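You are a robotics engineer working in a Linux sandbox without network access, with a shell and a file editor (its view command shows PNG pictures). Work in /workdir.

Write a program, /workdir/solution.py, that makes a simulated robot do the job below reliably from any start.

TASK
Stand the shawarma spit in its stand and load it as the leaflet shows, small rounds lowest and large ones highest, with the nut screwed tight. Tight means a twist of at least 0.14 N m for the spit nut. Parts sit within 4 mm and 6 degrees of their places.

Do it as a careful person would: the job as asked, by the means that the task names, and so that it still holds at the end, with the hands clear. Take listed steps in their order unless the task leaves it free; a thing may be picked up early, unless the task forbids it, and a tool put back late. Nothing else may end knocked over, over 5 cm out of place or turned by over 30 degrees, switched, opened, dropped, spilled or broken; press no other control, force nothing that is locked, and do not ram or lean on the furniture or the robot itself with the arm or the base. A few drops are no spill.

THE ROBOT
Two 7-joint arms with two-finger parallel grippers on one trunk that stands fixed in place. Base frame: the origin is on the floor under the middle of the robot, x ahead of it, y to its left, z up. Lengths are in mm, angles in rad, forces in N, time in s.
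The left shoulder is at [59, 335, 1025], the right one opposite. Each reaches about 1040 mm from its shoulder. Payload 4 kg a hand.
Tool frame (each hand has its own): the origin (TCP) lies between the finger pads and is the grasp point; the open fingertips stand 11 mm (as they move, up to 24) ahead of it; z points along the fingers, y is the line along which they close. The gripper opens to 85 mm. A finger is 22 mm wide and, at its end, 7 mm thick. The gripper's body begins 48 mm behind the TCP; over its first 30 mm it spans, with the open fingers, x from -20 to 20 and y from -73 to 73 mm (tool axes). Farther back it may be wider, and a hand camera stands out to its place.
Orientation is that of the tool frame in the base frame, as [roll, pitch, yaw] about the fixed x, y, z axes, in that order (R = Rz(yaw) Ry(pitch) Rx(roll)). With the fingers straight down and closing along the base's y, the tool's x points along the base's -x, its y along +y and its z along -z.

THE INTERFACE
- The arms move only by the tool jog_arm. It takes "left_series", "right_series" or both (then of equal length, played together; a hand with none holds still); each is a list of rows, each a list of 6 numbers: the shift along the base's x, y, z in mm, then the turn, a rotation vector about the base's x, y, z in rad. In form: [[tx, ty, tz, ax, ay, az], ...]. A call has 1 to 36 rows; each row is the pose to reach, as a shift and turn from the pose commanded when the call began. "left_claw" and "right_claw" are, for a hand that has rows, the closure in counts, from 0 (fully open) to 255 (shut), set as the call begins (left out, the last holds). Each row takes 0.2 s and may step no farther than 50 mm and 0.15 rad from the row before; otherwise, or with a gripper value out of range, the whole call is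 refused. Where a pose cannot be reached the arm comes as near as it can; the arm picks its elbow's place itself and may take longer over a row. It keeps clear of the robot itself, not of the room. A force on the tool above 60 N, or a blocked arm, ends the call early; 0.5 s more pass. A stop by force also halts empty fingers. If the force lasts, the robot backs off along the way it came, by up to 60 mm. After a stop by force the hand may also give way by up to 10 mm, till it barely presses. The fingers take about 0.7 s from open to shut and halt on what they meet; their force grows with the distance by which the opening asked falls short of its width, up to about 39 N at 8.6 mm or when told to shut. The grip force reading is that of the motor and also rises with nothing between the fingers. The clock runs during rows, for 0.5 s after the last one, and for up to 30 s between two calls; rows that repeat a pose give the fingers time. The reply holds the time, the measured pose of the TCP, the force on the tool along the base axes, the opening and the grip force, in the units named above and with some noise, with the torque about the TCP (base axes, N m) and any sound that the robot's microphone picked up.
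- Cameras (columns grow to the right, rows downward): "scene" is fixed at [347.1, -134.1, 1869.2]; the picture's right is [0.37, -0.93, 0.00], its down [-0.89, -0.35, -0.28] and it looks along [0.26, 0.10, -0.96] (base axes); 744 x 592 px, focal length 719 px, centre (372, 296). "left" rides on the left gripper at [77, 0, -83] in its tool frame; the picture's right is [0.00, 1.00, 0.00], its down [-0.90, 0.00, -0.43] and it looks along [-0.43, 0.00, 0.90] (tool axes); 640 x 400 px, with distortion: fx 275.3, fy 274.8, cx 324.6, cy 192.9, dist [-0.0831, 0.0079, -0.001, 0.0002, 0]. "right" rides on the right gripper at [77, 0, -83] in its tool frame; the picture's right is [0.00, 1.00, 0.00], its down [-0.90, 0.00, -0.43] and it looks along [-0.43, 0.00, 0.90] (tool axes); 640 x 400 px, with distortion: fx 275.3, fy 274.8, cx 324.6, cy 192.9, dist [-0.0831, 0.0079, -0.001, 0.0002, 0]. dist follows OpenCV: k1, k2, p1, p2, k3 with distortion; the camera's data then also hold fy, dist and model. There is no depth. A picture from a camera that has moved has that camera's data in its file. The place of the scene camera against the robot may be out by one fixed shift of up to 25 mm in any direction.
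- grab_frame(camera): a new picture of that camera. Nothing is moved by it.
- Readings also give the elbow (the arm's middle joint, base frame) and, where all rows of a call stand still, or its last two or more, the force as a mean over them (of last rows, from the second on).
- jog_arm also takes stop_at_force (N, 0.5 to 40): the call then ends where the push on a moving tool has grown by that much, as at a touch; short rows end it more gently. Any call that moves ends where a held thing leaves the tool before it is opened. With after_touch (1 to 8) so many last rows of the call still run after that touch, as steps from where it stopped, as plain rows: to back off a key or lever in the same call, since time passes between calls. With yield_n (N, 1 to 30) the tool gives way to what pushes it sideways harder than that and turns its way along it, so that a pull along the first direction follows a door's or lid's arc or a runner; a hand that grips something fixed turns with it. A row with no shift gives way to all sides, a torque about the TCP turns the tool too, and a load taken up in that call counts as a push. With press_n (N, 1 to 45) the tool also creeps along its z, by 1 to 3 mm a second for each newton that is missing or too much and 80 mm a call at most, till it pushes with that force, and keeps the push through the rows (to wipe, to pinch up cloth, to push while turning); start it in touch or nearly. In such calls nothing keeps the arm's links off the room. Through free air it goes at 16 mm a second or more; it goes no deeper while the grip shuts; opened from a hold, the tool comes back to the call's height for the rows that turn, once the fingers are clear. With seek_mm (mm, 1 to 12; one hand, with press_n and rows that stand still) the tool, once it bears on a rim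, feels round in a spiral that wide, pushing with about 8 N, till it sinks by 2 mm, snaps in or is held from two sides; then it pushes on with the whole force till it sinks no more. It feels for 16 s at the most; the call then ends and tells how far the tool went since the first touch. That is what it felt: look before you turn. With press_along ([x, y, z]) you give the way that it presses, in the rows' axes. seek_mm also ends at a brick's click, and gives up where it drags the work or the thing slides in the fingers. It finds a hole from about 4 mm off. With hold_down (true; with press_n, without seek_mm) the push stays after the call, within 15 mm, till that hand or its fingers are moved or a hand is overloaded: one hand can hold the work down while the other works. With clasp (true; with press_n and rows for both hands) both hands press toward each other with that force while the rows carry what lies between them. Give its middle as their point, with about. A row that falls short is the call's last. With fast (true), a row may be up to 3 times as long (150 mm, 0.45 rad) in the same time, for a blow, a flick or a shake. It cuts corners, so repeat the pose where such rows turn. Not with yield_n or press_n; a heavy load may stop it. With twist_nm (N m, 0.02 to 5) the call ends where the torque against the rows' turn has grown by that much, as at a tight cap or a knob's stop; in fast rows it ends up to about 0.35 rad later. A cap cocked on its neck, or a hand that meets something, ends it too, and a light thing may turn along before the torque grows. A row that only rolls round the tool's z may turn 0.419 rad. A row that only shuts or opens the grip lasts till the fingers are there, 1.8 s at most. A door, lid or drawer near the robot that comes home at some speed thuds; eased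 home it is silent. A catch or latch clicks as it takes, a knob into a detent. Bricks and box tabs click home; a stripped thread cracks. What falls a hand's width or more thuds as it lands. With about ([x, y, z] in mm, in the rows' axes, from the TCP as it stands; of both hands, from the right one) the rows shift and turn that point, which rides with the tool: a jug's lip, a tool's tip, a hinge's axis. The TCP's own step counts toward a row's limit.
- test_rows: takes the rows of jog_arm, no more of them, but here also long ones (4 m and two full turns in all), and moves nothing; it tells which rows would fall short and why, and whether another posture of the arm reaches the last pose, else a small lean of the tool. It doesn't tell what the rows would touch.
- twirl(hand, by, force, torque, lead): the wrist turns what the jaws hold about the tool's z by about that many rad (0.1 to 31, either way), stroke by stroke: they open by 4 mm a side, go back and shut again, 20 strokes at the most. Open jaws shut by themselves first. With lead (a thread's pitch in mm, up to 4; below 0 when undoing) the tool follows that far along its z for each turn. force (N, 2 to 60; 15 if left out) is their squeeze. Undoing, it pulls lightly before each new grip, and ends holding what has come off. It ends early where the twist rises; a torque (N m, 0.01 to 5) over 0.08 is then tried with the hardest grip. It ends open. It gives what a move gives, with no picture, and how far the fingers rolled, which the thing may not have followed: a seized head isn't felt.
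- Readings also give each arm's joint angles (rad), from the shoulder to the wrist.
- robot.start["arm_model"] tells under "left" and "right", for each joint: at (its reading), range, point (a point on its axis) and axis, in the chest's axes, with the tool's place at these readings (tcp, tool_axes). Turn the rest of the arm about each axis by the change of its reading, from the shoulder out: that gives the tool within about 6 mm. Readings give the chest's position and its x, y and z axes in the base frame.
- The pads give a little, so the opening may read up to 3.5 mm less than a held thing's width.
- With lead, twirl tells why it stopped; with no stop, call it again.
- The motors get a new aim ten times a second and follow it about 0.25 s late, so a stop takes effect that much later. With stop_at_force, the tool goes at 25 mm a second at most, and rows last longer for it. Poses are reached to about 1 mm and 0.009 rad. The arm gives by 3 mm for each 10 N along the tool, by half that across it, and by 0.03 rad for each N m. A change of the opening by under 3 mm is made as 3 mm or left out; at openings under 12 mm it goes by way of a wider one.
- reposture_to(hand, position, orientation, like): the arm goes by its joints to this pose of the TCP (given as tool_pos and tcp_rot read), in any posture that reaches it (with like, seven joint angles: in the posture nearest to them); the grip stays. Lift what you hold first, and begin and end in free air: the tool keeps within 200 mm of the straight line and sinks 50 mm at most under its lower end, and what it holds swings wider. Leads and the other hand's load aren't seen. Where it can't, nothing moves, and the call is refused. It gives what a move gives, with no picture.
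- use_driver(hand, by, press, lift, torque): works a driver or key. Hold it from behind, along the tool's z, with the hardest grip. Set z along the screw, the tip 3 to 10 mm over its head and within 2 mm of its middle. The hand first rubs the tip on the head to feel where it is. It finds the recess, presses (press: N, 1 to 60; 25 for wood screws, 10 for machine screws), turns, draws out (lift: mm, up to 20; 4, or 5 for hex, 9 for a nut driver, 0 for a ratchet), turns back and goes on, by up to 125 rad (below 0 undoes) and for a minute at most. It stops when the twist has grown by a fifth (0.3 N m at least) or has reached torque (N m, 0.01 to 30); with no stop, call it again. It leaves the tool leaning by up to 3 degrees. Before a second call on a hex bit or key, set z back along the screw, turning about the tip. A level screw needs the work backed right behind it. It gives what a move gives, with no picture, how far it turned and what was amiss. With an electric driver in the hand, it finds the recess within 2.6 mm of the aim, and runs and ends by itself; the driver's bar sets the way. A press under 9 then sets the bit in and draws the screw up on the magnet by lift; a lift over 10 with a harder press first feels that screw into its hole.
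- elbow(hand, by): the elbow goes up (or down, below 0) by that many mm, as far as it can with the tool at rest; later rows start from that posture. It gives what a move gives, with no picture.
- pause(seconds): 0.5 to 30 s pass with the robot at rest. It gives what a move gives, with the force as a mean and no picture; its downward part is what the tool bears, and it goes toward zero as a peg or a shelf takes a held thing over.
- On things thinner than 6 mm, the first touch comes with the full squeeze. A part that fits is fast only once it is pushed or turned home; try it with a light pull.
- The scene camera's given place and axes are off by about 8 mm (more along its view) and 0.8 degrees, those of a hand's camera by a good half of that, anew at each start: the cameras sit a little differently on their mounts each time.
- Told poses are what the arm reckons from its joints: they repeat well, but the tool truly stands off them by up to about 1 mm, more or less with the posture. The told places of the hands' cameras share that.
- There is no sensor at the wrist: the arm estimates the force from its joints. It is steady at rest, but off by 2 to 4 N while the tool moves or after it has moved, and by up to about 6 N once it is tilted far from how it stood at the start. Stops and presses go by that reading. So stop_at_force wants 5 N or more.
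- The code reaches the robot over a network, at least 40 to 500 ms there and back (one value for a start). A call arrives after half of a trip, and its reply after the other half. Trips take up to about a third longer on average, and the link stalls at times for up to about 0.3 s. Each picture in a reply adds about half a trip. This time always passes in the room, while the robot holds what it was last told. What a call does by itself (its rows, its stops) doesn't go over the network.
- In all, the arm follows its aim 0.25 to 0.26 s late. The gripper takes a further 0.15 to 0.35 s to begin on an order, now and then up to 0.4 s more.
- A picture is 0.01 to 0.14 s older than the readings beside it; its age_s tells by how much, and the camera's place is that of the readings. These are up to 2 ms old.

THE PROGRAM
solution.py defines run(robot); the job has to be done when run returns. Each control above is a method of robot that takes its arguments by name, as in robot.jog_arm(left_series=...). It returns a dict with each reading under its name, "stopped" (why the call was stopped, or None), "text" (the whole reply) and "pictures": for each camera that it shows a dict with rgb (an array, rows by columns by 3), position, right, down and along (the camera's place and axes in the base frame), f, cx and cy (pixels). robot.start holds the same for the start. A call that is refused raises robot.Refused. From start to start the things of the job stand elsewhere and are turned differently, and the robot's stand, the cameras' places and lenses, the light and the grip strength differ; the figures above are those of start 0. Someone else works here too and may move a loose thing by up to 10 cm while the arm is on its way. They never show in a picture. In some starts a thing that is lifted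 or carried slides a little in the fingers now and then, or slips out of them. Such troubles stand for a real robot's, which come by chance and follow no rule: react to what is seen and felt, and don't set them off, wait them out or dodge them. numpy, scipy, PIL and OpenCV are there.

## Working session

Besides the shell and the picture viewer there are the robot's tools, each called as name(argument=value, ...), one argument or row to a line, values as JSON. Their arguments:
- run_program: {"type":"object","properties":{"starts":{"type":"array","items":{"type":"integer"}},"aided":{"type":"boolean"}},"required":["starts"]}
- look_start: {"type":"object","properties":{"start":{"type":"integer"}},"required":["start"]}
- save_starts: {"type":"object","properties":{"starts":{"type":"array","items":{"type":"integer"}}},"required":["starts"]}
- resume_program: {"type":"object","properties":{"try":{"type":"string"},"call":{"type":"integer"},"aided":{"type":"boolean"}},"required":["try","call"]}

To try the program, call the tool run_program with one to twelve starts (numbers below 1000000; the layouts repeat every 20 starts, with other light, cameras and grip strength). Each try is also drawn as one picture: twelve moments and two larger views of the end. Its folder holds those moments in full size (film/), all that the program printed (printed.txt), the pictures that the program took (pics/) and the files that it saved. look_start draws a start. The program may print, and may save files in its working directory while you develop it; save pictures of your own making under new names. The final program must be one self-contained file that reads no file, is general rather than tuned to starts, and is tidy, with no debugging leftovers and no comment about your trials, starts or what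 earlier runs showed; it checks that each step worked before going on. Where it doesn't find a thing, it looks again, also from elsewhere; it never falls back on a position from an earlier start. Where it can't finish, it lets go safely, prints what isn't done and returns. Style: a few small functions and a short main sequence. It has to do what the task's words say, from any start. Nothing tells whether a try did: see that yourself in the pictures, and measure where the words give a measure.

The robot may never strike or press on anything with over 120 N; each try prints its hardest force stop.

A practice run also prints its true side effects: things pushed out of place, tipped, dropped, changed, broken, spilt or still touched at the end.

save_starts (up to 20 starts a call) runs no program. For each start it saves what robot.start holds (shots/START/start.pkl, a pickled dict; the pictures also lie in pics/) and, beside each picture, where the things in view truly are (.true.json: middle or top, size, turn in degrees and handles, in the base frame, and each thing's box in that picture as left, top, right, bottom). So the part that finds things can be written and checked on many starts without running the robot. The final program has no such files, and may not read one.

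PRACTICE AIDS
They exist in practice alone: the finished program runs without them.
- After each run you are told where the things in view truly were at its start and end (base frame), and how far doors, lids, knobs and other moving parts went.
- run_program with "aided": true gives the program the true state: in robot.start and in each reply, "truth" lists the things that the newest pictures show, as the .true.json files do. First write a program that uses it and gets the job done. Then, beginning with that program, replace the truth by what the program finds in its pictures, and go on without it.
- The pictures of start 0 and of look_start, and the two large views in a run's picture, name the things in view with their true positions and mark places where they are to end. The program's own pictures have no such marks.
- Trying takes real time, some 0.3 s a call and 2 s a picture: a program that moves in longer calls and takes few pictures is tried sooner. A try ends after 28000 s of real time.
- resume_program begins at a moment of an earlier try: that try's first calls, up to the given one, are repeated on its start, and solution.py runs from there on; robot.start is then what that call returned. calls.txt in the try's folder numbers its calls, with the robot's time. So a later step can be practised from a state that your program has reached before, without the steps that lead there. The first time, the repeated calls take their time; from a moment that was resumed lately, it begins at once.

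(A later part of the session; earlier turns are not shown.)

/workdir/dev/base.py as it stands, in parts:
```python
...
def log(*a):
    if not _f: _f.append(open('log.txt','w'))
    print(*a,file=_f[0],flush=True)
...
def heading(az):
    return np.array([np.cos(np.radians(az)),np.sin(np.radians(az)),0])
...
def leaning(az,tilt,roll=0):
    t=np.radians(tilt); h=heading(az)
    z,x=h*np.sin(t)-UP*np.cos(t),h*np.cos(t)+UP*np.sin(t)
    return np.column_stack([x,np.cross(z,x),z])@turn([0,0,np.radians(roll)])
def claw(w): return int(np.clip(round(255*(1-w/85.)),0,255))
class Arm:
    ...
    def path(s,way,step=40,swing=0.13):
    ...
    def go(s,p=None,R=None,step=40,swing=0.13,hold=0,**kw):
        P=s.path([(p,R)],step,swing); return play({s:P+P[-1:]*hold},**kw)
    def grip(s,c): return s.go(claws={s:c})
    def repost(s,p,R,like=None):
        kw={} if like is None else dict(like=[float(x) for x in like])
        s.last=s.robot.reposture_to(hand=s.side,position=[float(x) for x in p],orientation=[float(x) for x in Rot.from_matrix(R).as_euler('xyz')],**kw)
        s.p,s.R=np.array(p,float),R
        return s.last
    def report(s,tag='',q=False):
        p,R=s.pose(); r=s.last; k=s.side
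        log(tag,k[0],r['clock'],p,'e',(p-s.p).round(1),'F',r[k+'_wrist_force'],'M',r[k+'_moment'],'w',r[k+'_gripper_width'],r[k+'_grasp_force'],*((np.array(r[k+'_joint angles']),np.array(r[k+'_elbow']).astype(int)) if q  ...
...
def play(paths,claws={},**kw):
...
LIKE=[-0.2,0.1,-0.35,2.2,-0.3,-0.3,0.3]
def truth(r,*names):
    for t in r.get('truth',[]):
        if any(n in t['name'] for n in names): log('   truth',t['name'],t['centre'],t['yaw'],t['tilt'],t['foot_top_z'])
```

View /workdir/v/a.png

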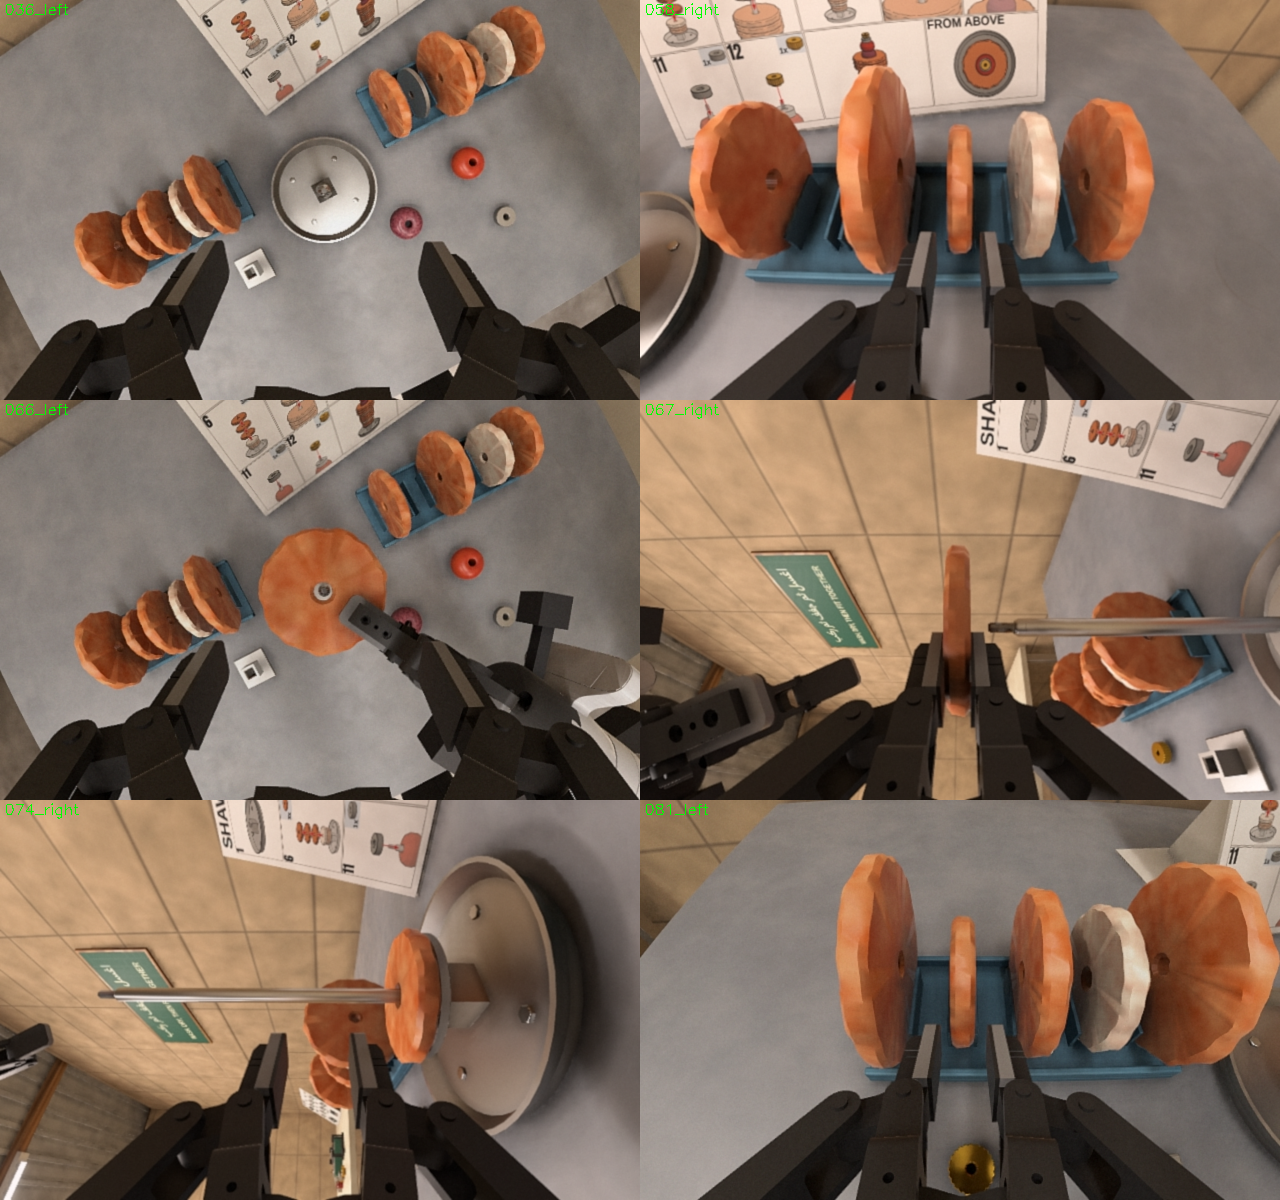

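```bash
cd /workdir && cat > dev/e6.py <<'EOF'
AX=np.array([690,0,0.])
HIGH=[0,0.3,-0.2,1.5,0,0.9,0]
SURVEY=[((560,270,1110),10,30,0),((500,220,1110),20,40,55),((500,340,1110),0,40,-55),((660,360,1090),10,20,-55),((680,210,1090),20,25,55),((640,420,1090),55,40,0),((560,180,1110),-25,35,0)]
def mirror(a,p,az,tilt,roll=0): return np.array(p)*[1,a.sg,1],leaning(-a.sg*az,tilt,-a.sg*roll)
def like(a,q): return np.array(q)*[a.sg,1,a.sg,1,a.sg,1,a.sg]
def home(a): return mirror(a,(580,270,1080),15,65)
def watch(a):
    Q=leaning(-a.sg*45,65); return AX+[0,0,1218]-heading(-a.sg*45)*132-Q@[77,0,-83],Q
def survey(robot,both):
    play({a:a.path([([380,a.sg*330,1150],None)]) for a in both})
    for a in both: a.repost(*mirror(a,*SURVEY[0]),like(a,HIGH))
    for s in SURVEY:
        play({a:a.path([mirror(a,*s)]+[mirror(a,*s)]) for a in both})
        for a in both: a.report('survey',1); robot.grab_frame(camera=a.side)
    play({a:a.path([mirror(a,*SURVEY[0])]) for a in both})
    for a in both: a.repost(*home(a),like(a,LIKE)); a.report('home',1)
def run(robot):
    L,R=Arm(robot,'left'),Arm(robot,'right'); both=(L,R)
    def shot(a,tag=''):
        r=robot.grab_frame(camera=a.side); log('shot',tag,a.side); return r
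    survey(robot,both)
    Q=leaning(-25,55)
    play({L:L.path([([560,200,1080],Q),([625,170,850]-Q[:,2]*70,Q)]),R:R.path([([560,-200,1000],leaning(35,70)),([610,-100,900],leaning(50,70))])})
    L.report('pre',1); R.report('pre',1); shot(L,'holder'); shot(R,'holder')
    L.go([625,170,850]-Q[:,2]*8,step=20)
    L.grip(255); L.report('grip')
    L.go(L.p+[0,0,45],step=10)
    L.go(L.p+[65,-170,0],step=30); L.report('over',1); truth(shot(R,'spitheld'),'sha'); shot(L,'spitheld')
    L.go(L.p-[0,0,60],step=5,stop_at_force=8); L.report('in')
    L.grip(0)
    L.go(L.p-Q[:,2]*60+[0,0,60]); truth(shot(L,'stood'),'sha'); shot(R,'stood')
    play({L:L.path([([580,100,1090],leaning(-35,65)),watch(L)]),R:R.path([([560,-200,1000],leaning(35,70)),home(R)])}); L.report('watch',1); shot(L,'rod'); shot(R,'rod')
    top=780; worker=R
    for y,r,t,w,nm in [(-194,41,6,0,'foot'),(-286,43,14,10,'small'),(286,43,14,10,'small'),(194,48,14,11,'fat'),(240,53,14,10,'medium'),(-148,53,14,10,'medium'),(-378,53,14,10,'medium'),(-332,48,14,11,'fat'),(-240,63,14,9,'large'),(148,63,14,9,'large'),(332,63,14,9,'large')]:
        a=L if y>0 else R; b=R if y>0 else L
        if a is not worker:
            a.go(*home(a)); play({b:b.path([watch(b)])},claws={b:0}); worker=a; b.report('watch',1)
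        c=np.array([760,y,746+r]); Q=leaning(0,60); s=r-1
        play({a:a.path([(c-Q[:,2]*(s+50)+[0,0,90],Q),(c-Q[:,2]*(s+50),Q)])},claws={a:claw(t+7)}); a.report(nm,1); shot(a,'pre '+nm)
        a.go(c-Q[:,2]*s,step=10)
        a.grip(claw(w)); a.report('grip')
        a.go(a.p+[0,0,40],step=10); 
        H=leaning(-a.sg*28,90,-a.sg*90); over=AX+[0,0,1008+10+t/2]-H[:,2]*s
        play({a:a.path([(a.p+[-20,0,110],Q),([640,a.sg*170,over[2]+4],H),(over,H),(over,H)],step=35)}); a.report('over',1); truth(shot(b,'over '+nm),nm,'sha'); shot(a,'over '+nm)
        a.go(a.p-[0,0,45],step=5,stop_at_force=7); a.report('on')
        if a.last['stopped']: shot(a); return
        z=max(845,top+t/2+24)
        a.go(np.r_[a.p[:2],z],step=5,stop_at_force=15); a.report('down',1)
        a.grip(claw(np.clip(2*(z-top-16),t+10,85)))
        a.go(a.p-H[:,2]*45,step=8); a.report('out'); truth(shot(a,'out '+nm),'sha'); shot(b,'out '+nm); top+=t
        play({a:a.path([([610,a.sg*150,max(z,960)],H),home(a)])})
    for nm,d,h,w in (('onion half',54,20,52),('cored tomato',53,34,51),('top collar',35,12,0),('spit nut',27,15,0)):
        c=[np.array(t['centre']) for t in robot.start['truth'] if t['name']==nm][0]
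        a=L if c[1]>0 else R; b=R if a is L else L
        if a is not worker:
            a.go(*home(a)); play({b:b.path([watch(b)])},claws={b:0}); worker=a; b.report('watch',1)
        Q=leaning(-a.sg*20,35); off=Q@[-9,0,17]; lift=12 if h>30 else 7; p=np.r_[c[:2],740+lift]-off
        play({a:a.path([(p+[0,0,150],leaning(-a.sg*20,55)),(p+[0,0,60],Q),(p+[0,0,60],Q)])},claws={a:claw(d+16)}); a.report(nm,1); shot(a,'pre '+nm)
        a.go(p,step=10); a.grip(claw(w)); a.report('grip',1)
        a.go(p+[0,0,60],step=15)
        play({a:a.path([(p+[0,0,150],leaning(-a.sg*20,55)),home(a)])}); a.report('home',1)
        Q=leaning(-a.sg*28,35); off=Q@[-9,0,17]
        a.repost([600,a.sg*230,1080],Q,like(a,HIGH)); a.report('high',1); shot(a,'high '+nm)
        a.go(AX+[0,0,1008+8+lift]-off,hold=1); a.report('over',1); truth(shot(a,'over '+nm),nm,'sha'); shot(b,'over '+nm)
        if nm=='spit nut': return
        a.go(AX+[0,0,top+lift+2]-off,step=4,stop_at_force=6); a.report('down',1)
        a.grip(claw(d+16)); top+=h
        a.go(np.r_[a.p[:2],1060],step=20); truth(shot(a,'out '+nm),nm,'sha'); shot(b,'out '+nm)
        a.go([600,a.sg*230,1080]); a.repost(*home(a),like(a,LIKE)); a.report('home',1)
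EOF
cat dev/base.py dev/e6.py > solution.py
```

```text
(no output)
```

run_program(
  starts=[0,1,2,3],
  aided=true,
)

```text
start 0: the program crashed; ended at 456 s after 224 calls; force stops 0; side effects: spit onion is still touched; picture: runs/007_start0/film.png
truly, at the start (base frame, mm): shawarma spit middle [625.0, 170.0, 877.0], turned -90.0 degrees; foot plate middle [760.0, -194.0, 787.0], turned 90.0 degrees; small chicken round middle [760.0, 286.0, 789.0], turned 90.0 degrees; small chicken round middle [760.0, -286.0, 789.0], turned 90.0 degrees; fat round middle [760.0, 194.0, 794.0], turned 90.0 degrees; medium chicken round middle [760.0, 240.0, 799.0], turned 180.0 degrees; medium chicken round middle [760.0, -148.0, 799.0], turned 180.0 degrees; medium chicken round middle [760.0, -378.0, 799.0], turned 180.0 degrees; fat round middle [760.0, -332.0, 794.0], turned 90.0 degrees; large chicken round middle [760.0, 332.0, 809.0], turned 90.0 degrees; large chicken round middle [760.0, 148.0, 809.0], turned 90.0 degrees; large chicken round middle [760.0, -240.0, 809.0], turned 90.0 degrees; onion half middle [574.0, -99.0, 750.0], turned -108.0 degrees; cored tomato middle [618.0, -237.0, 757.0], turned -105.0 degrees; top collar middle [501.0, -261.0, 746.0], turned -92.0 degrees; spit nut middle [649.0, 280.0, 747.0], turned -127.0 degrees
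truly, at the end (base frame, mm): shawarma spit middle [690.0, 0.0, 877.0], turned -90.0 degrees; foot plate middle [690.0, 0.0, 783.0], turned 86.0 degrees; small chicken round middle [689.0, 1.0, 807.0], turned -86.0 degrees; small chicken round middle [689.0, 0.0, 793.0], turned 86.0 degrees; fat round middle [645.0, 260.0, 757.0], turned -96.0 degrees; medium chicken round middle [689.0, 1.0, 821.0], turned -89.0 degrees; medium chicken round middle [690.0, 0.0, 835.0], turned 85.0 degrees; medium chicken round middle [750.0, -378.0, 800.0], turned -180.0 degrees; fat round middle [688.0, 0.0, 849.0], turned 84.0 degrees; large chicken round middle [759.0, 332.0, 810.0], turned -179.0 degrees; large chicken round middle [688.0, 0.0, 877.0], turned -84.0 degrees; large chicken round middle [688.0, 0.0, 863.0], turned 86.0 degrees; onion half middle [590.0, -266.0, 1067.0], turned -109.0 degrees; cored tomato middle [618.0, -237.0, 757.0], turned -105.0 degrees; top collar middle [501.0, -261.0, 746.0], turned -92.0 degrees
Traceback (most recent call last):
  File "solution.py", line 131, in run
    a.repost([600,a.sg*230,1080],Q,like(a,HIGH)); a.report('high',1); shot(a,'high '+nm)
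    ~~~~~~~~^^^^^^^^^^^^^^^^^^^^^^^^^^^^^^^^^^^^
  File "solution.py", line 41, in repost
    s.last=s.robot.reposture_to(hand=s.side,position=[float(x) for x in p],orientation=[float(x) for x in Rot.from_matrix(R).as_euler('xyz')],**kw)
           ~~~~~~~~~~~~~~~~~~~~^^^^^^^^^^^^^^^^^^^^^^^^^^^^^^^^^^^^^^^^^^^^^^^^^^^^^^^^^^^^^^^^^^^^^^^^^^^^^^^^^^^^^^^^^^^^^^^^^^^^^^^^^^^^^^^^^^^^
Refused: it found no way there; nothing moved

start 1: the program crashed; ended at 430 s after 242 calls; force stops 0; side effects: spit tomato is still touched; picture: runs/007_start1/film.png
truly, at the start (base frame, mm): shawarma spit middle [625.0, 170.0, 877.0], turned -90.0 degrees; foot plate middle [760.0, -194.0, 787.0], turned 90.0 degrees; small chicken round middle [760.0, 286.0, 789.0], turned 90.0 degrees; small chicken round middle [760.0, -286.0, 789.0], turned 90.0 degrees; fat round middle [760.0, 194.0, 794.0], turned 90.0 degrees; medium chicken round middle [760.0, 240.0, 799.0], turned 180.0 degrees; medium chicken round middle [760.0, -148.0, 799.0], turned 180.0 degrees; medium chicken round middle [760.0, -378.0, 799.0], turned 180.0 degrees; fat round middle [760.0, -332.0, 794.0], turned 90.0 degrees; large chicken round middle [760.0, 332.0, 809.0], turned 90.0 degrees; large chicken round middle [760.0, 148.0, 809.0], turned 90.0 degrees; large chicken round middle [760.0, -240.0, 809.0], turned 90.0 degrees; onion half middle [647.0, -208.0, 750.0], turned -85.0 degrees; cored tomato middle [535.0, -126.0, 757.0], turned -118.0 degrees; top collar middle [565.0, -214.0, 746.0], turned -125.0 degrees; spit nut middle [548.0, 192.0, 747.0], turned -108.0 degrees
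truly, at the end (base frame, mm): shawarma spit middle [690.0, 0.0, 877.0], turned -90.0 degrees; foot plate middle [690.0, 0.0, 783.0], turned 87.0 degrees; small chicken round middle [689.0, 0.0, 807.0], turned -86.0 degrees; small chicken round middle [689.0, -1.0, 793.0], turned 87.0 degrees; fat round middle [688.0, 0.0, 821.0], turned -88.0 degrees; medium chicken round middle [690.0, 0.0, 835.0], turned -88.0 degrees; medium chicken round middle [688.0, -1.0, 849.0], turned 86.0 degrees; medium chicken round middle [689.0, -1.0, 863.0], turned 87.0 degrees; large chicken round middle [689.0, 1.0, 919.0], turned -89.0 degrees; large chicken round middle [689.0, 1.0, 905.0], turned -88.0 degrees; large chicken round middle [690.0, 0.0, 891.0], turned 87.0 degrees; onion half middle [631.0, -130.0, 750.0], turned -86.0 degrees; cored tomato middle [589.0, -268.0, 1069.0], turned -119.0 degrees; top collar middle [565.0, -214.0, 746.0], turned -125.0 degrees; spit nut middle [548.0, 192.0, 747.0], turned -108.0 degrees
Traceback (most recent call last):
  File "solution.py", line 131, in run
    a.repost([600,a.sg*230,1080],Q,like(a,HIGH)); a.report('high',1); shot(a,'high '+nm)
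    ~~~~~~~~^^^^^^^^^^^^^^^^^^^^^^^^^^^^^^^^^^^^
  File "solution.py", line 41, in repost
    s.last=s.robot.reposture_to(hand=s.side,position=[float(x) for x in p],orientation=[float(x) for x in Rot.from_matrix(R).as_euler('xyz')],**kw)
           ~~~~~~~~~~~~~~~~~~~~^^^^^^^^^^^^^^^^^^^^^^^^^^^^^^^^^^^^^^^^^^^^^^^^^^^^^^^^^^^^^^^^^^^^^^^^^^^^^^^^^^^^^^^^^^^^^^^^^^^^^^^^^^^^^^^^^^^^
Refused: it found no way there; nothing moved

start 2: the program crashed; ended at 460 s after 224 calls; force stops 0; side effects: spit onion is still touched; picture: runs/007_start2/film.png
truly, at the start (base frame, mm): shawarma spit middle [625.0, 170.0, 877.0], turned -90.0 degrees; foot plate middle [760.0, -194.0, 787.0], turned 90.0 degrees; small chicken round middle [760.0, 286.0, 789.0], turned 90.0 degrees; small chicken round middle [760.0, -286.0, 789.0], turned 90.0 degrees; fat round middle [760.0, 194.0, 794.0], turned 90.0 degrees; medium chicken round middle [760.0, 240.0, 799.0], turned 180.0 degrees; medium chicken round middle [760.0, -148.0, 799.0], turned 180.0 degrees; medium chicken round middle [760.0, -378.0, 799.0], turned 180.0 degrees; fat round middle [760.0, -332.0, 794.0], turned 90.0 degrees; large chicken round middle [760.0, 332.0, 809.0], turned 90.0 degrees; large chicken round middle [760.0, 148.0, 809.0], turned 90.0 degrees; large chicken round middle [760.0, -240.0, 809.0], turned 90.0 degrees; onion half middle [519.0, -137.0, 750.0], turned -59.0 degrees; cored tomato middle [617.0, -241.0, 757.0], turned -98.0 degrees; top collar middle [518.0, -336.0, 746.0], turned -79.0 degrees; spit nut middle [554.0, 189.0, 747.0], turned -99.0 degrees
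truly, at the end (base frame, mm): shawarma spit middle [690.0, 0.0, 877.0], turned -90.0 degrees; foot plate middle [690.0, 0.0, 783.0], turned 86.0 degrees; small chicken round middle [688.0, 1.0, 807.0], turned -87.0 degrees; small chicken round middle [690.0, -1.0, 793.0], turned 86.0 degrees; fat round middle [688.0, 1.0, 821.0], turned -87.0 degrees; medium chicken round middle [689.0, 1.0, 835.0], turned -88.0 degrees; medium chicken round middle [688.0, -1.0, 849.0], turned 87.0 degrees; medium chicken round middle [689.0, -1.0, 863.0], turned 88.0 degrees; fat round middle [689.0, -1.0, 877.0], turned 88.0 degrees; large chicken round middle [688.0, 0.0, 919.0], turned -88.0 degrees; large chicken round middle [688.0, 0.0, 905.0], turned -88.0 degrees; large chicken round middle [689.0, -1.0, 891.0], turned 89.0 degrees; onion half middle [591.0, -267.0, 1067.0], turned -66.0 degrees; cored tomato middle [617.0, -241.0, 757.0], turned -98.0 degrees; top collar middle [518.0, -336.0, 746.0], turned -79.0 degrees; spit nut middle [554.0, 189.0, 747.0], turned -99.0 degrees
Traceback (most recent call last):
  File "solution.py", line 131, in run
    a.repost([600,a.sg*230,1080],Q,like(a,HIGH)); a.report('high',1); shot(a,'high '+nm)
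    ~~~~~~~~^^^^^^^^^^^^^^^^^^^^^^^^^^^^^^^^^^^^
  File "solution.py", line 41, in repost
    s.last=s.robot.reposture_to(hand=s.side,position=[float(x) for x in p],orientation=[float(x) for x in Rot.from_matrix(R).as_euler('xyz')],**kw)
           ~~~~~~~~~~~~~~~~~~~~^^^^^^^^^^^^^^^^^^^^^^^^^^^^^^^^^^^^^^^^^^^^^^^^^^^^^^^^^^^^^^^^^^^^^^^^^^^^^^^^^^^^^^^^^^^^^^^^^^^^^^^^^^^^^^^^^^^^
Refused: it found no way there; nothing moved

start 3: the program ran to its end; ended at 91 s after 54 calls; force stops 0; side effects: spit plate is still touched; picture: runs/007_start3/film.png
truly, at the start (base frame, mm): shawarma spit middle [625.0, 170.0, 877.0], turned -90.0 degrees; foot plate middle [760.0, -194.0, 787.0], turned 90.0 degrees; small chicken round middle [760.0, 286.0, 789.0], turned 90.0 degrees; small chicken round middle [760.0, -286.0, 789.0], turned 90.0 degrees; fat round middle [760.0, 194.0, 794.0], turned 90.0 degrees; medium chicken round middle [760.0, 240.0, 799.0], turned 180.0 degrees; medium chicken round middle [760.0, -148.0, 799.0], turned 180.0 degrees; medium chicken round middle [760.0, -378.0, 799.0], turned 180.0 degrees; fat round middle [760.0, -332.0, 794.0], turned 90.0 degrees; large chicken round middle [760.0, 332.0, 809.0], turned 90.0 degrees; large chicken round middle [760.0, 148.0, 809.0], turned 90.0 degrees; large chicken round middle [760.0, -240.0, 809.0], turned 90.0 degrees; onion half middle [567.0, -82.0, 750.0], turned -55.0 degrees; cored tomato middle [551.0, -217.0, 757.0], turned -99.0 degrees; top collar middle [569.0, -339.0, 746.0], turned -123.0 degrees; spit nut middle [579.0, 285.0, 747.0], turned -61.0 degrees
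truly, at the end (base frame, mm): shawarma spit middle [690.0, 0.0, 877.0], turned -90.0 degrees; foot plate middle [686.0, 20.0, 1011.0], turned 89.0 degrees; small chicken round middle [760.0, 286.0, 789.0], turned 90.0 degrees; small chicken round middle [760.0, -286.0, 789.0], turned 90.0 degrees; fat round middle [760.0, 194.0, 794.0], turned 90.0 degrees; medium chicken round middle [760.0, 240.0, 799.0], turned 180.0 degrees; medium chicken round middle [760.0, -148.0, 799.0], turned 180.0 degrees; medium chicken round middle [760.0, -378.0, 799.0], turned 180.0 degrees; fat round middle [760.0, -332.0, 794.0], turned 90.0 degrees; large chicken round middle [760.0, 332.0, 809.0], turned 90.0 degrees; large chicken round middle [760.0, 148.0, 809.0], turned 90.0 degrees; large chicken round middle [760.0, -240.0, 809.0], turned 91.0 degrees; onion half middle [567.0, -82.0, 750.0], turned -55.0 degrees; cored tomato middle [551.0, -217.0, 757.0], turned -99.0 degrees; top collar middle [569.0, -339.0, 746.0], turned -123.0 degrees; spit nut middle [579.0, 285.0, 747.0], turned -61.0 degrees
```

```bash
cd /workdir; grep -v '^shot\|truth' runs/007_start0/log.txt | sed -e 's/ M \[[^]]*\]//' -e 's/ e \[[^]]*\]//' | cut -c1-190 | head -130
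```

```text
survey l 24.9 [ 560.   269.8 1109.9] F [1.0, -0.4, -0.8] w 85.2 0.1 [-0.21  0.11 -0.34  1.67  0.01  0.84  0.05] [ 103  345 1443]
survey r 24.9 [ 560.2 -269.6 1110.1] F [-3.0, -0.1, -1.0] w 85.2 0.0 [ 0.12  0.1   0.03  1.68 -0.06  0.84  0.11] [ 102 -330 1443]
survey l 28.3 [ 499.9  220.  1110.3] F [1.6, 1.1, -0.2] w 85.2 0.0 [-0.23 -0.1  -0.35  1.97 -0.3   0.6  -0.55] [  16  326 1442]
survey r 28.3 [ 499.7 -220.6 1110.6] F [-3.3, -0.6, 0.6] w 85.2 0.0 [ 0.13 -0.1  -0.02  1.99 -0.24  0.58 -0.61] [  17 -340 1443]
survey l 32.9 [ 499.8  340.  1110. ] F [0.7, -1.6, 0.9] w 85.2 0.0 [-0.11 -0.14 -0.05  2.01 -0.09  0.57  1.07] [   1  328 1441]
survey r 32.9 [ 500.3 -339.9 1110. ] F [-1.6, 0.8, 0.9] w 85.2 0.0 [ 0.23 -0.15  0.23  2.02  0.05  0.57  0.94] [   2 -349 1441]
survey l 36.1 [ 659.9  360.3 1089.2] F [1.3, -1.3, -0.5] w 85.2 0.1 [-0.08  0.45  0.04  1.19 -0.12  1.16  1.27] [ 243  349 1403]
survey r 36.1 [ 660.6 -360.1 1089.7] F [-2.3, 0.8, 0.3] w 85.2 0.1 [ 0.09  0.46  0.33  1.19 -0.29  1.19  1.38] [ 249 -317 1401]
survey l 40.9 [ 680.   209.9 1089.7] F [1.7, -0.7, 0.8] w 85.2 0.0 [ 0.36  0.47  0.35  1.21 -0.31  1.07 -0.59] [ 244  268 1398]
survey r 40.9 [ 679.5 -210.2 1089.8] F [-3.2, -3.2, 1.6] w 85.2 0.0 [ 0.53  0.51  0.66  1.22 -0.5   1.12 -0.47] [ 243 -232 1391]
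survey l 45.4 [ 639.5  420.1 1089.5] F [1.1, -1.2, 1.4] w 85.2 0.0 [-0.72  0.59 -0.4   1.19 -0.48  1.27  1.46] [ 231  485 1376]
survey r 45.4 [ 639.8 -419.9 1089.9] F [-4.0, -0.8, 1.4] w 85.2 0.1 [-0.52  0.55 -0.04  1.21 -0.69  1.34  1.59] [ 246 -443 1384]
survey l 50.5 [ 560.5  179.7 1110.3] F [1.7, -0.1, -0.4] w 85.2 0.1 [ 0.79  0.24  0.27  1.56  0.5   1.04 -1.16] [ 136  260 1432]
survey r 50.5 [ 559.8 -179.9 1110.4] F [-3.2, 0.0, 0.4] w 85.2 0.1 [ 1.08  0.26  0.66  1.57  0.37  1.   -1.06] [ 118 -233 1430]
home l 58.2 [ 579.9  269.7 1080. ] F [2.9, 1.0, -0.2] w 85.2 0.1 [-0.68  0.14 -0.68  2.3   0.51 -0.42 -0.28] [  98  369 1441]
home r 63.0 [ 580.  -269.7 1079.9] F [-1.6, -1.2, 2.4] w 85.2 0.2 [-0.13  0.1  -0.08  2.32  0.65 -0.47 -0.45] [  98 -340 1444]
pre l 66.3 [572.3 194.4 889.9] F [1.0, 0.0, 0.9] w 85.2 0.0 [-0.14  0.61 -0.3   2.38  0.24 -0.74  0.15] [ 295  369 1371]
pre r 66.3 [609.8 -99.6 899.5] F [-3.0, -3.4, 0.9] w 85.2 0.0 [-0.07  0.82 -0.11  2.14  0.91 -1.04 -0.1 ] [ 366 -356 1313]
grip l 71.3 [619.3 172.6 854.9] F [1.3, -0.6, 1.2] w 9.5 39.1
over l 75.3 [683.9   2.3 899.1] F [0.8, 0.4, -2.8] w 9.5 38.6 [ 0.44  0.73 -0.1   1.83 -0.26 -0.39  0.26] [ 316  216 1339]
STOPPED stopped in row 11 (left hand): the force on the tool changed by as much as was asked; the 
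in l 79.4 [684.7   3.  854.9] F [1.4, 0.2, 2.7] w 9.5 38.0
watch l 86.5 [ 626.8   62.5 1113.3] F [0.9, -0.5, 1.0] w 85.2 0.1 [-0.6   0.55 -1.15  1.88  0.83 -0.05 -0.26] [ 230  459 1387]
foot r 90.3 [ 682.1 -194.2  830.7] F [-4.1, 0.2, 0.8] w 12.4 0.1 [ 0.54  0.88  0.25  2.09 -0.31 -0.81 -0.15] [ 342 -166 1291]
grip r 94.1 [ 725.4 -194.5  806.8] F [-3.8, -0.1, 2.0] w 6.0 37.9
over r 101.3 [ 654.1  -18.9 1020.7] F [-2.8, -2.4, 0.0] w 6.0 38.2 [ 0.04  0.89 -0.62  2.14  0.03 -1.34 -1.1 ] [ 386 -324 1291]
on r 104.9 [654.1 -19.2 975.7] F [-2.7, -1.4, 2.3] w 6.0 38.3
down r 111.2 [654.2 -19.  844.7] F [-3.0, 0.5, 1.4] w 6.0 38.4 [ 0.11  1.35 -0.47  2.    0.24 -1.63 -1.08] [ 468 -291 1119]
out r 115.0 [615.1 -40.  845.1] F [-2.3, 0.8, 1.1] w 85.2 0.1
small r 122.8 [ 679.9 -286.6  834.8] F [-3.7, 0.3, 1.0] w 21.2 0.0 [ 0.27  0.86  0.21  2.17 -0.04 -0.92 -0.17] [ 369 -249 1298]
grip r 126.7 [ 723.4 -286.1  809.4] F [-4.2, 1.4, 1.0] w 13.3 12.1
over r 133.8 [ 652.4  -20.1 1024.1] F [-3.3, -0.2, 0.3] w 13.3 12.0 [ 0.02  0.89 -0.64  2.14  0.02 -1.33 -1.1 ] [ 382 -328 1293]
on r 137.3 [652.3 -20.1 979.7] F [-3.0, -2.5, 2.0] w 13.3 11.6
down r 143.6 [652.8 -19.4 844.3] F [-1.7, -0.2, 2.3] w 13.3 12.0 [ 0.11  1.35 -0.47  2.    0.24 -1.63 -1.08] [ 468 -292 1118]
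out r 147.7 [612.9 -40.8 844.9] F [-1.6, 0.4, 1.5] w 85.2 0.0
watch r 157.4 [ 626.2  -63.2 1112. ] F [-2.6, -2.5, 1.3] w 85.2 0.1 [-0.06  0.31 -0.31  1.9   1.4  -0.45 -1.04] [ 184 -343 1427]
small l 160.0 [679.8 285.9 834.3] F [1.9, -1.3, 0.4] w 20.4 0.1 [-0.02  0.87 -0.2   2.16 -0.22 -0.96  0.21] [ 380  342 1297]
grip l 163.8 [722.6 286.1 810.1] F [1.0, -0.7, -0.2] w 13.3 15.1
over l 170.8 [ 652.    19.4 1024.1] F [2.4, -0.7, -1.1] w 13.3 14.3 [-0.22  1.16 -1.1   2.13  0.03 -1.33 -0.62] [ 431  423 1197]
on l 174.4 [652.4  19.9 979.4] F [1.5, -2.1, 0.5] w 13.3 14.8
down l 180.7 [652.1  19.7 844.5] F [1.4, 0.3, 0.8] w 13.3 15.2 [-0.15  1.56 -0.84  2.    0.4  -1.49 -0.66] [ 475  400 1032]
out l 184.5 [612.4  40.6 845.1] F [2.2, -1.4, 0.0] w 58.5 0.1
fat l 192.7 [675.5 193.6 842.1] F [1.6, -0.6, 0.6] w 20.4 0.1 [ 0.27  0.85 -0.14  2.1  -0.48 -0.91  0.21] [ 365  251 1303]
grip l 196.4 [718.8 194.1 817.7] F [1.6, -0.1, 0.4] w 13.3 10.2
STOPPED stopped in row 5 (left hand): the held thing left the tool; the commanded pose is now the 
over l 199.9 [695.3 192.1 971.1] F [0.7, -1.7, -0.8] w 10.9 0.0 [ 0.24  0.54 -0.11  2.02 -0.58 -0.53  0.31] [ 270  282 1385]
on l 203.7 [695.4 192.7 926.3] F [2.3, -1.1, 0.5] w 10.9 0.0
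down l 207.9 [694.8 192.2 844.7] F [1.6, -0.3, 1.7] w 10.9 0.0 [ 0.21  0.85 -0.17  2.06 -0.39 -0.87  0.13] [ 371  270 1300]
out l 211.4 [655.3 213.9 845.8] F [2.5, -1.2, -0.7] w 29.6 0.0
medium l 220.9 [671.7 240.4 850.3] F [1.4, -0.9, 0.0] w 20.7 0.0 [ 0.22  0.81 -0.05  2.17 -0.3  -0.91  0.1 ] [ 359  268 1314]
grip l 224.5 [715.  240.3 825.2] F [1.1, -0.8, 1.3] w 13.3 14.8
over l 231.6 [ 643.8   24.8 1024.5] F [0.6, -1.1, 0.6] w 13.3 14.7 [-0.16  1.04 -0.94  2.17  0.03 -1.36 -0.81] [ 414  395 1242]
on l 235.3 [643.3  24.2 979.9] F [2.2, -0.3, -0.9] w 13.3 14.9
down l 241.1 [643.4  24.3 859.1] F [0.2, -1.5, 1.8] w 13.3 14.8 [-0.07  1.44 -0.71  2.05  0.34 -1.57 -0.81] [ 475  366 1083]
out l 244.8 [604.1  46.  859. ] F [1.3, -1.4, 0.1] w 29.9 0.0
watch l 254.5 [ 626.5   63.  1113.4] F [0.4, -0.3, 0.3] w 85.2 0.1 [-0.49  0.44 -0.93  1.89  1.35 -0.19 -0.85] [ 211  420 1407]
medium r 257.3 [ 671.  -148.7  848.3] F [-3.3, 1.3, 2.4] w 20.7 0.1 [ 0.7   0.85  0.3   2.06 -0.47 -0.72 -0.1 ] [ 305 -129 1302]
grip r 261.1 [ 714.5 -148.6  824.7] F [-5.3, 1.7, 2.9] w 13.3 14.4
over r 268.2 [ 643.2  -24.3 1024.1] F [-2.8, -1.2, 0.7] w 13.3 14.0 [ 0.04  0.87 -0.61  2.18  0.02 -1.35 -1.11] [ 378 -325 1300]
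on r 271.8 [642.8 -24.9 978.3] F [-3.6, -2.0, 0.9] w 13.3 14.6
down r 277.0 [643.5 -24.9 872.3] F [-3.6, -1.9, 0.3] w 13.3 14.5 [ 0.11  1.27 -0.47  2.08  0.21 -1.64 -1.09] [ 460 -291 1151]
out r 280.5 [604.  -46.  872.4] F [-2.7, -0.2, 0.2] w 29.9 0.1
medium r 288.2 [ 671.2 -378.9  848.6] F [-3.2, 1.9, 2.6] w 21.2 0.0 [-0.02  0.81  0.17  2.2   0.22 -0.94 -0.17] [ 366 -341 1313]
grip r 292.0 [ 714.3 -378.3  824.1] F [-4.9, 0.8, 2.1] w 13.3 11.6
STOPPED stopped in row 4 (right hand): the held thing left the tool; the commanded pose is now the
over r 299.2 [ 643.8  -23.9 1025.1] F [-4.4, -1.3, 1.7] w 9.5 0.0 [ 0.01  0.89 -0.66  2.17  0.02 -1.36 -1.08] [ 384 -333 1294]
on r 302.9 [644.  -24.4 979.9] F [-3.1, -2.4, 2.4] w 9.5 0.1
down r 307.5 [643.9 -24.6 886.3] F [-3.7, -0.4, 3.4] w 9.5 0.2 [ 0.08  1.26 -0.52  2.09  0.21 -1.62 -1.05] [ 459 -304 1156]
out r 311.0 [604.3 -46.1 887.4] F [-2.2, -0.8, 1.3] w 29.6 0.0
fat r 318.7 [ 675.5 -332.1  842.1] F [-2.3, -1.5, 1.3] w 20.7 0.0 [ 0.09  0.83  0.14  2.2   0.06 -0.93 -0.13] [ 370 -305 1308]
grip r 322.5 [ 719.  -332.6  817.6] F [-1.9, 0.2, 1.1] w 13.3 9.2
over r 329.8 [ 647.9  -22.  1024.8] F [-3.8, -3.6, 0.0] w 13.3 9.6 [-0.03  0.92 -0.73  2.16  0.02 -1.34 -1.01] [ 392 -348 1283]
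on r 333.4 [648.2 -21.9 979.7] F [-3.4, -0.6, 1.4] w 13.3 9.5
down r 337.4 [648.2 -21.9 900.6] F [-2.8, -3.6, 3.4] w 13.3 9.7 [ 0.04  1.25 -0.58  2.09  0.2  -1.58 -1.  ] [ 458 -320 1162]
out r 340.9 [608.3 -43.3 901. ] F [-2.7, -2.1, 2.3] w 29.9 0.0
large r 348.7 [ 663.  -240.1  864.6] F [-2.8, 1.7, 1.3] w 21.2 0.1 [ 0.44  0.77  0.25  2.21 -0.18 -0.83 -0.16] [ 327 -209 1324]
grip r 352.7 [ 706.3 -240.3  840.2] F [-4.6, -0.3, -0.5] w 13.3 17.5
over r 359.8 [ 635.   -29.2 1024.5] F [-2.7, -1.7, 0.9] w 13.3 17.4 [ 0.03  0.86 -0.62  2.21  0.02 -1.38 -1.11] [ 377 -327 1300]
on r 363.7 [635.2 -29.6 979.9] F [-2.4, -3.7, -0.3] w 13.3 17.5
down r 367.1 [635.1 -29.8 914.1] F [-3.0, -1.9, 1.7] w 13.3 17.6 [ 0.09  1.18 -0.51  2.15  0.18 -1.62 -1.09] [ 447 -302 1188]
out r 370.5 [595.7 -50.9 914.5] F [-2.5, -2.6, 2.3] w 29.9 0.1
watch r 380.6 [ 627.2  -63.  1113. ] F [-4.2, -3.2, 0.9] w 85.2 0.0 [-0.02  0.3  -0.26  1.9   1.39 -0.46 -1.04] [ 184 -338 1427]
large l 384.3 [663.1 147.9 865.3] F [1.4, -0.3, -0.1] w 21.6 0.0 [ 0.59  0.78  0.14  2.09 -0.54 -0.76  0.06] [ 308  168 1321]
grip l 388.3 [705.8 148.5 840.5] F [1.4, -0.6, 0.9] w 13.3 15.9
over l 395.5 [ 634.8   29.4 1025.5] F [1.2, 0.0, -2.0] w 13.3 15.8 [-0.06  0.93 -0.77  2.2   0.02 -1.39 -0.98] [ 394  357 1278]
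on l 399.1 [635.2  29.5 979.7] F [1.7, -0.5, -0.4] w 13.3 15.9
down l 402.2 [634.9  29.6 928.8] F [0.6, 0.3, -0.9] w 13.3 15.7 [ 0.    1.19 -0.65  2.16  0.18 -1.58 -0.96] [ 450  337 1183]
out l 405.7 [595.8  50.9 929.7] F [2.5, -2.0, 0.3] w 29.9 0.1
large l 413.1 [663.2 332.  865.2] F [0.6, -0.2, 1.6] w 21.2 0.0 [ 0.02  0.76  0.04  2.24  0.04 -0.91 -0.04] [ 349  329 1330]
grip l 417.1 [706.  331.8 840.5] F [0.7, -0.4, 1.3] w 13.3 18.2
STOPPED stopped in row 4 (left hand): the held thing left the tool; the commanded pose is now the 
over l 424.6 [ 635.    28.9 1025.3] F [0.9, 0.8, -1.3] w 8.8 0.2 [-0.1   0.97 -0.85  2.2   0.01 -1.39 -0.91] [ 402  372 1265]
on l 428.2 [635.1  29.4 979.9] F [1.7, -0.8, 1.3] w 8.8 0.1
down l 430.6 [635.5  29.5 943. ] F [1.7, -0.3, 1.4] w 8.8 0.0 [-0.05  1.19 -0.73  2.17  0.16 -1.54 -0.9 ] [ 448  356 1185]
out l 434.2 [595.8  50.8 943.6] F [1.9, -2.6, 0.7] w 29.6 0.0
watch l 444.1 [ 627.8   62.9 1112.6] F [1.2, 0.2, 0.6] w 85.2 0.0 [-0.34  0.37 -0.69  1.89  1.4  -0.3  -0.96] [ 198  385 1418]
onion half r 447.0 [ 571.5 -100.8  825.8] F [-3.5, 0.7, 2.0] w 70.4 0.0 [ 0.52  0.63  0.09  2.07 -0.1  -0.17 -0.01] [ 280 -211 1362]
grip r 450.9 [ 571.7 -100.2  766. ] F [-4.2, -0.3, 1.5] w 54.4 5.6 [ 0.5   0.79  0.06  2.08 -0.09 -0.34 -0.03] [ 325 -192 1321]
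home r 456.0 [ 580.5 -269.5 1079.9] F [-3.8, 1.0, -0.3] w 54.4 6.2 [-0.05  0.09  0.01  2.31  0.69 -0.47 -0.5 ] [  98 -337 1444]
```

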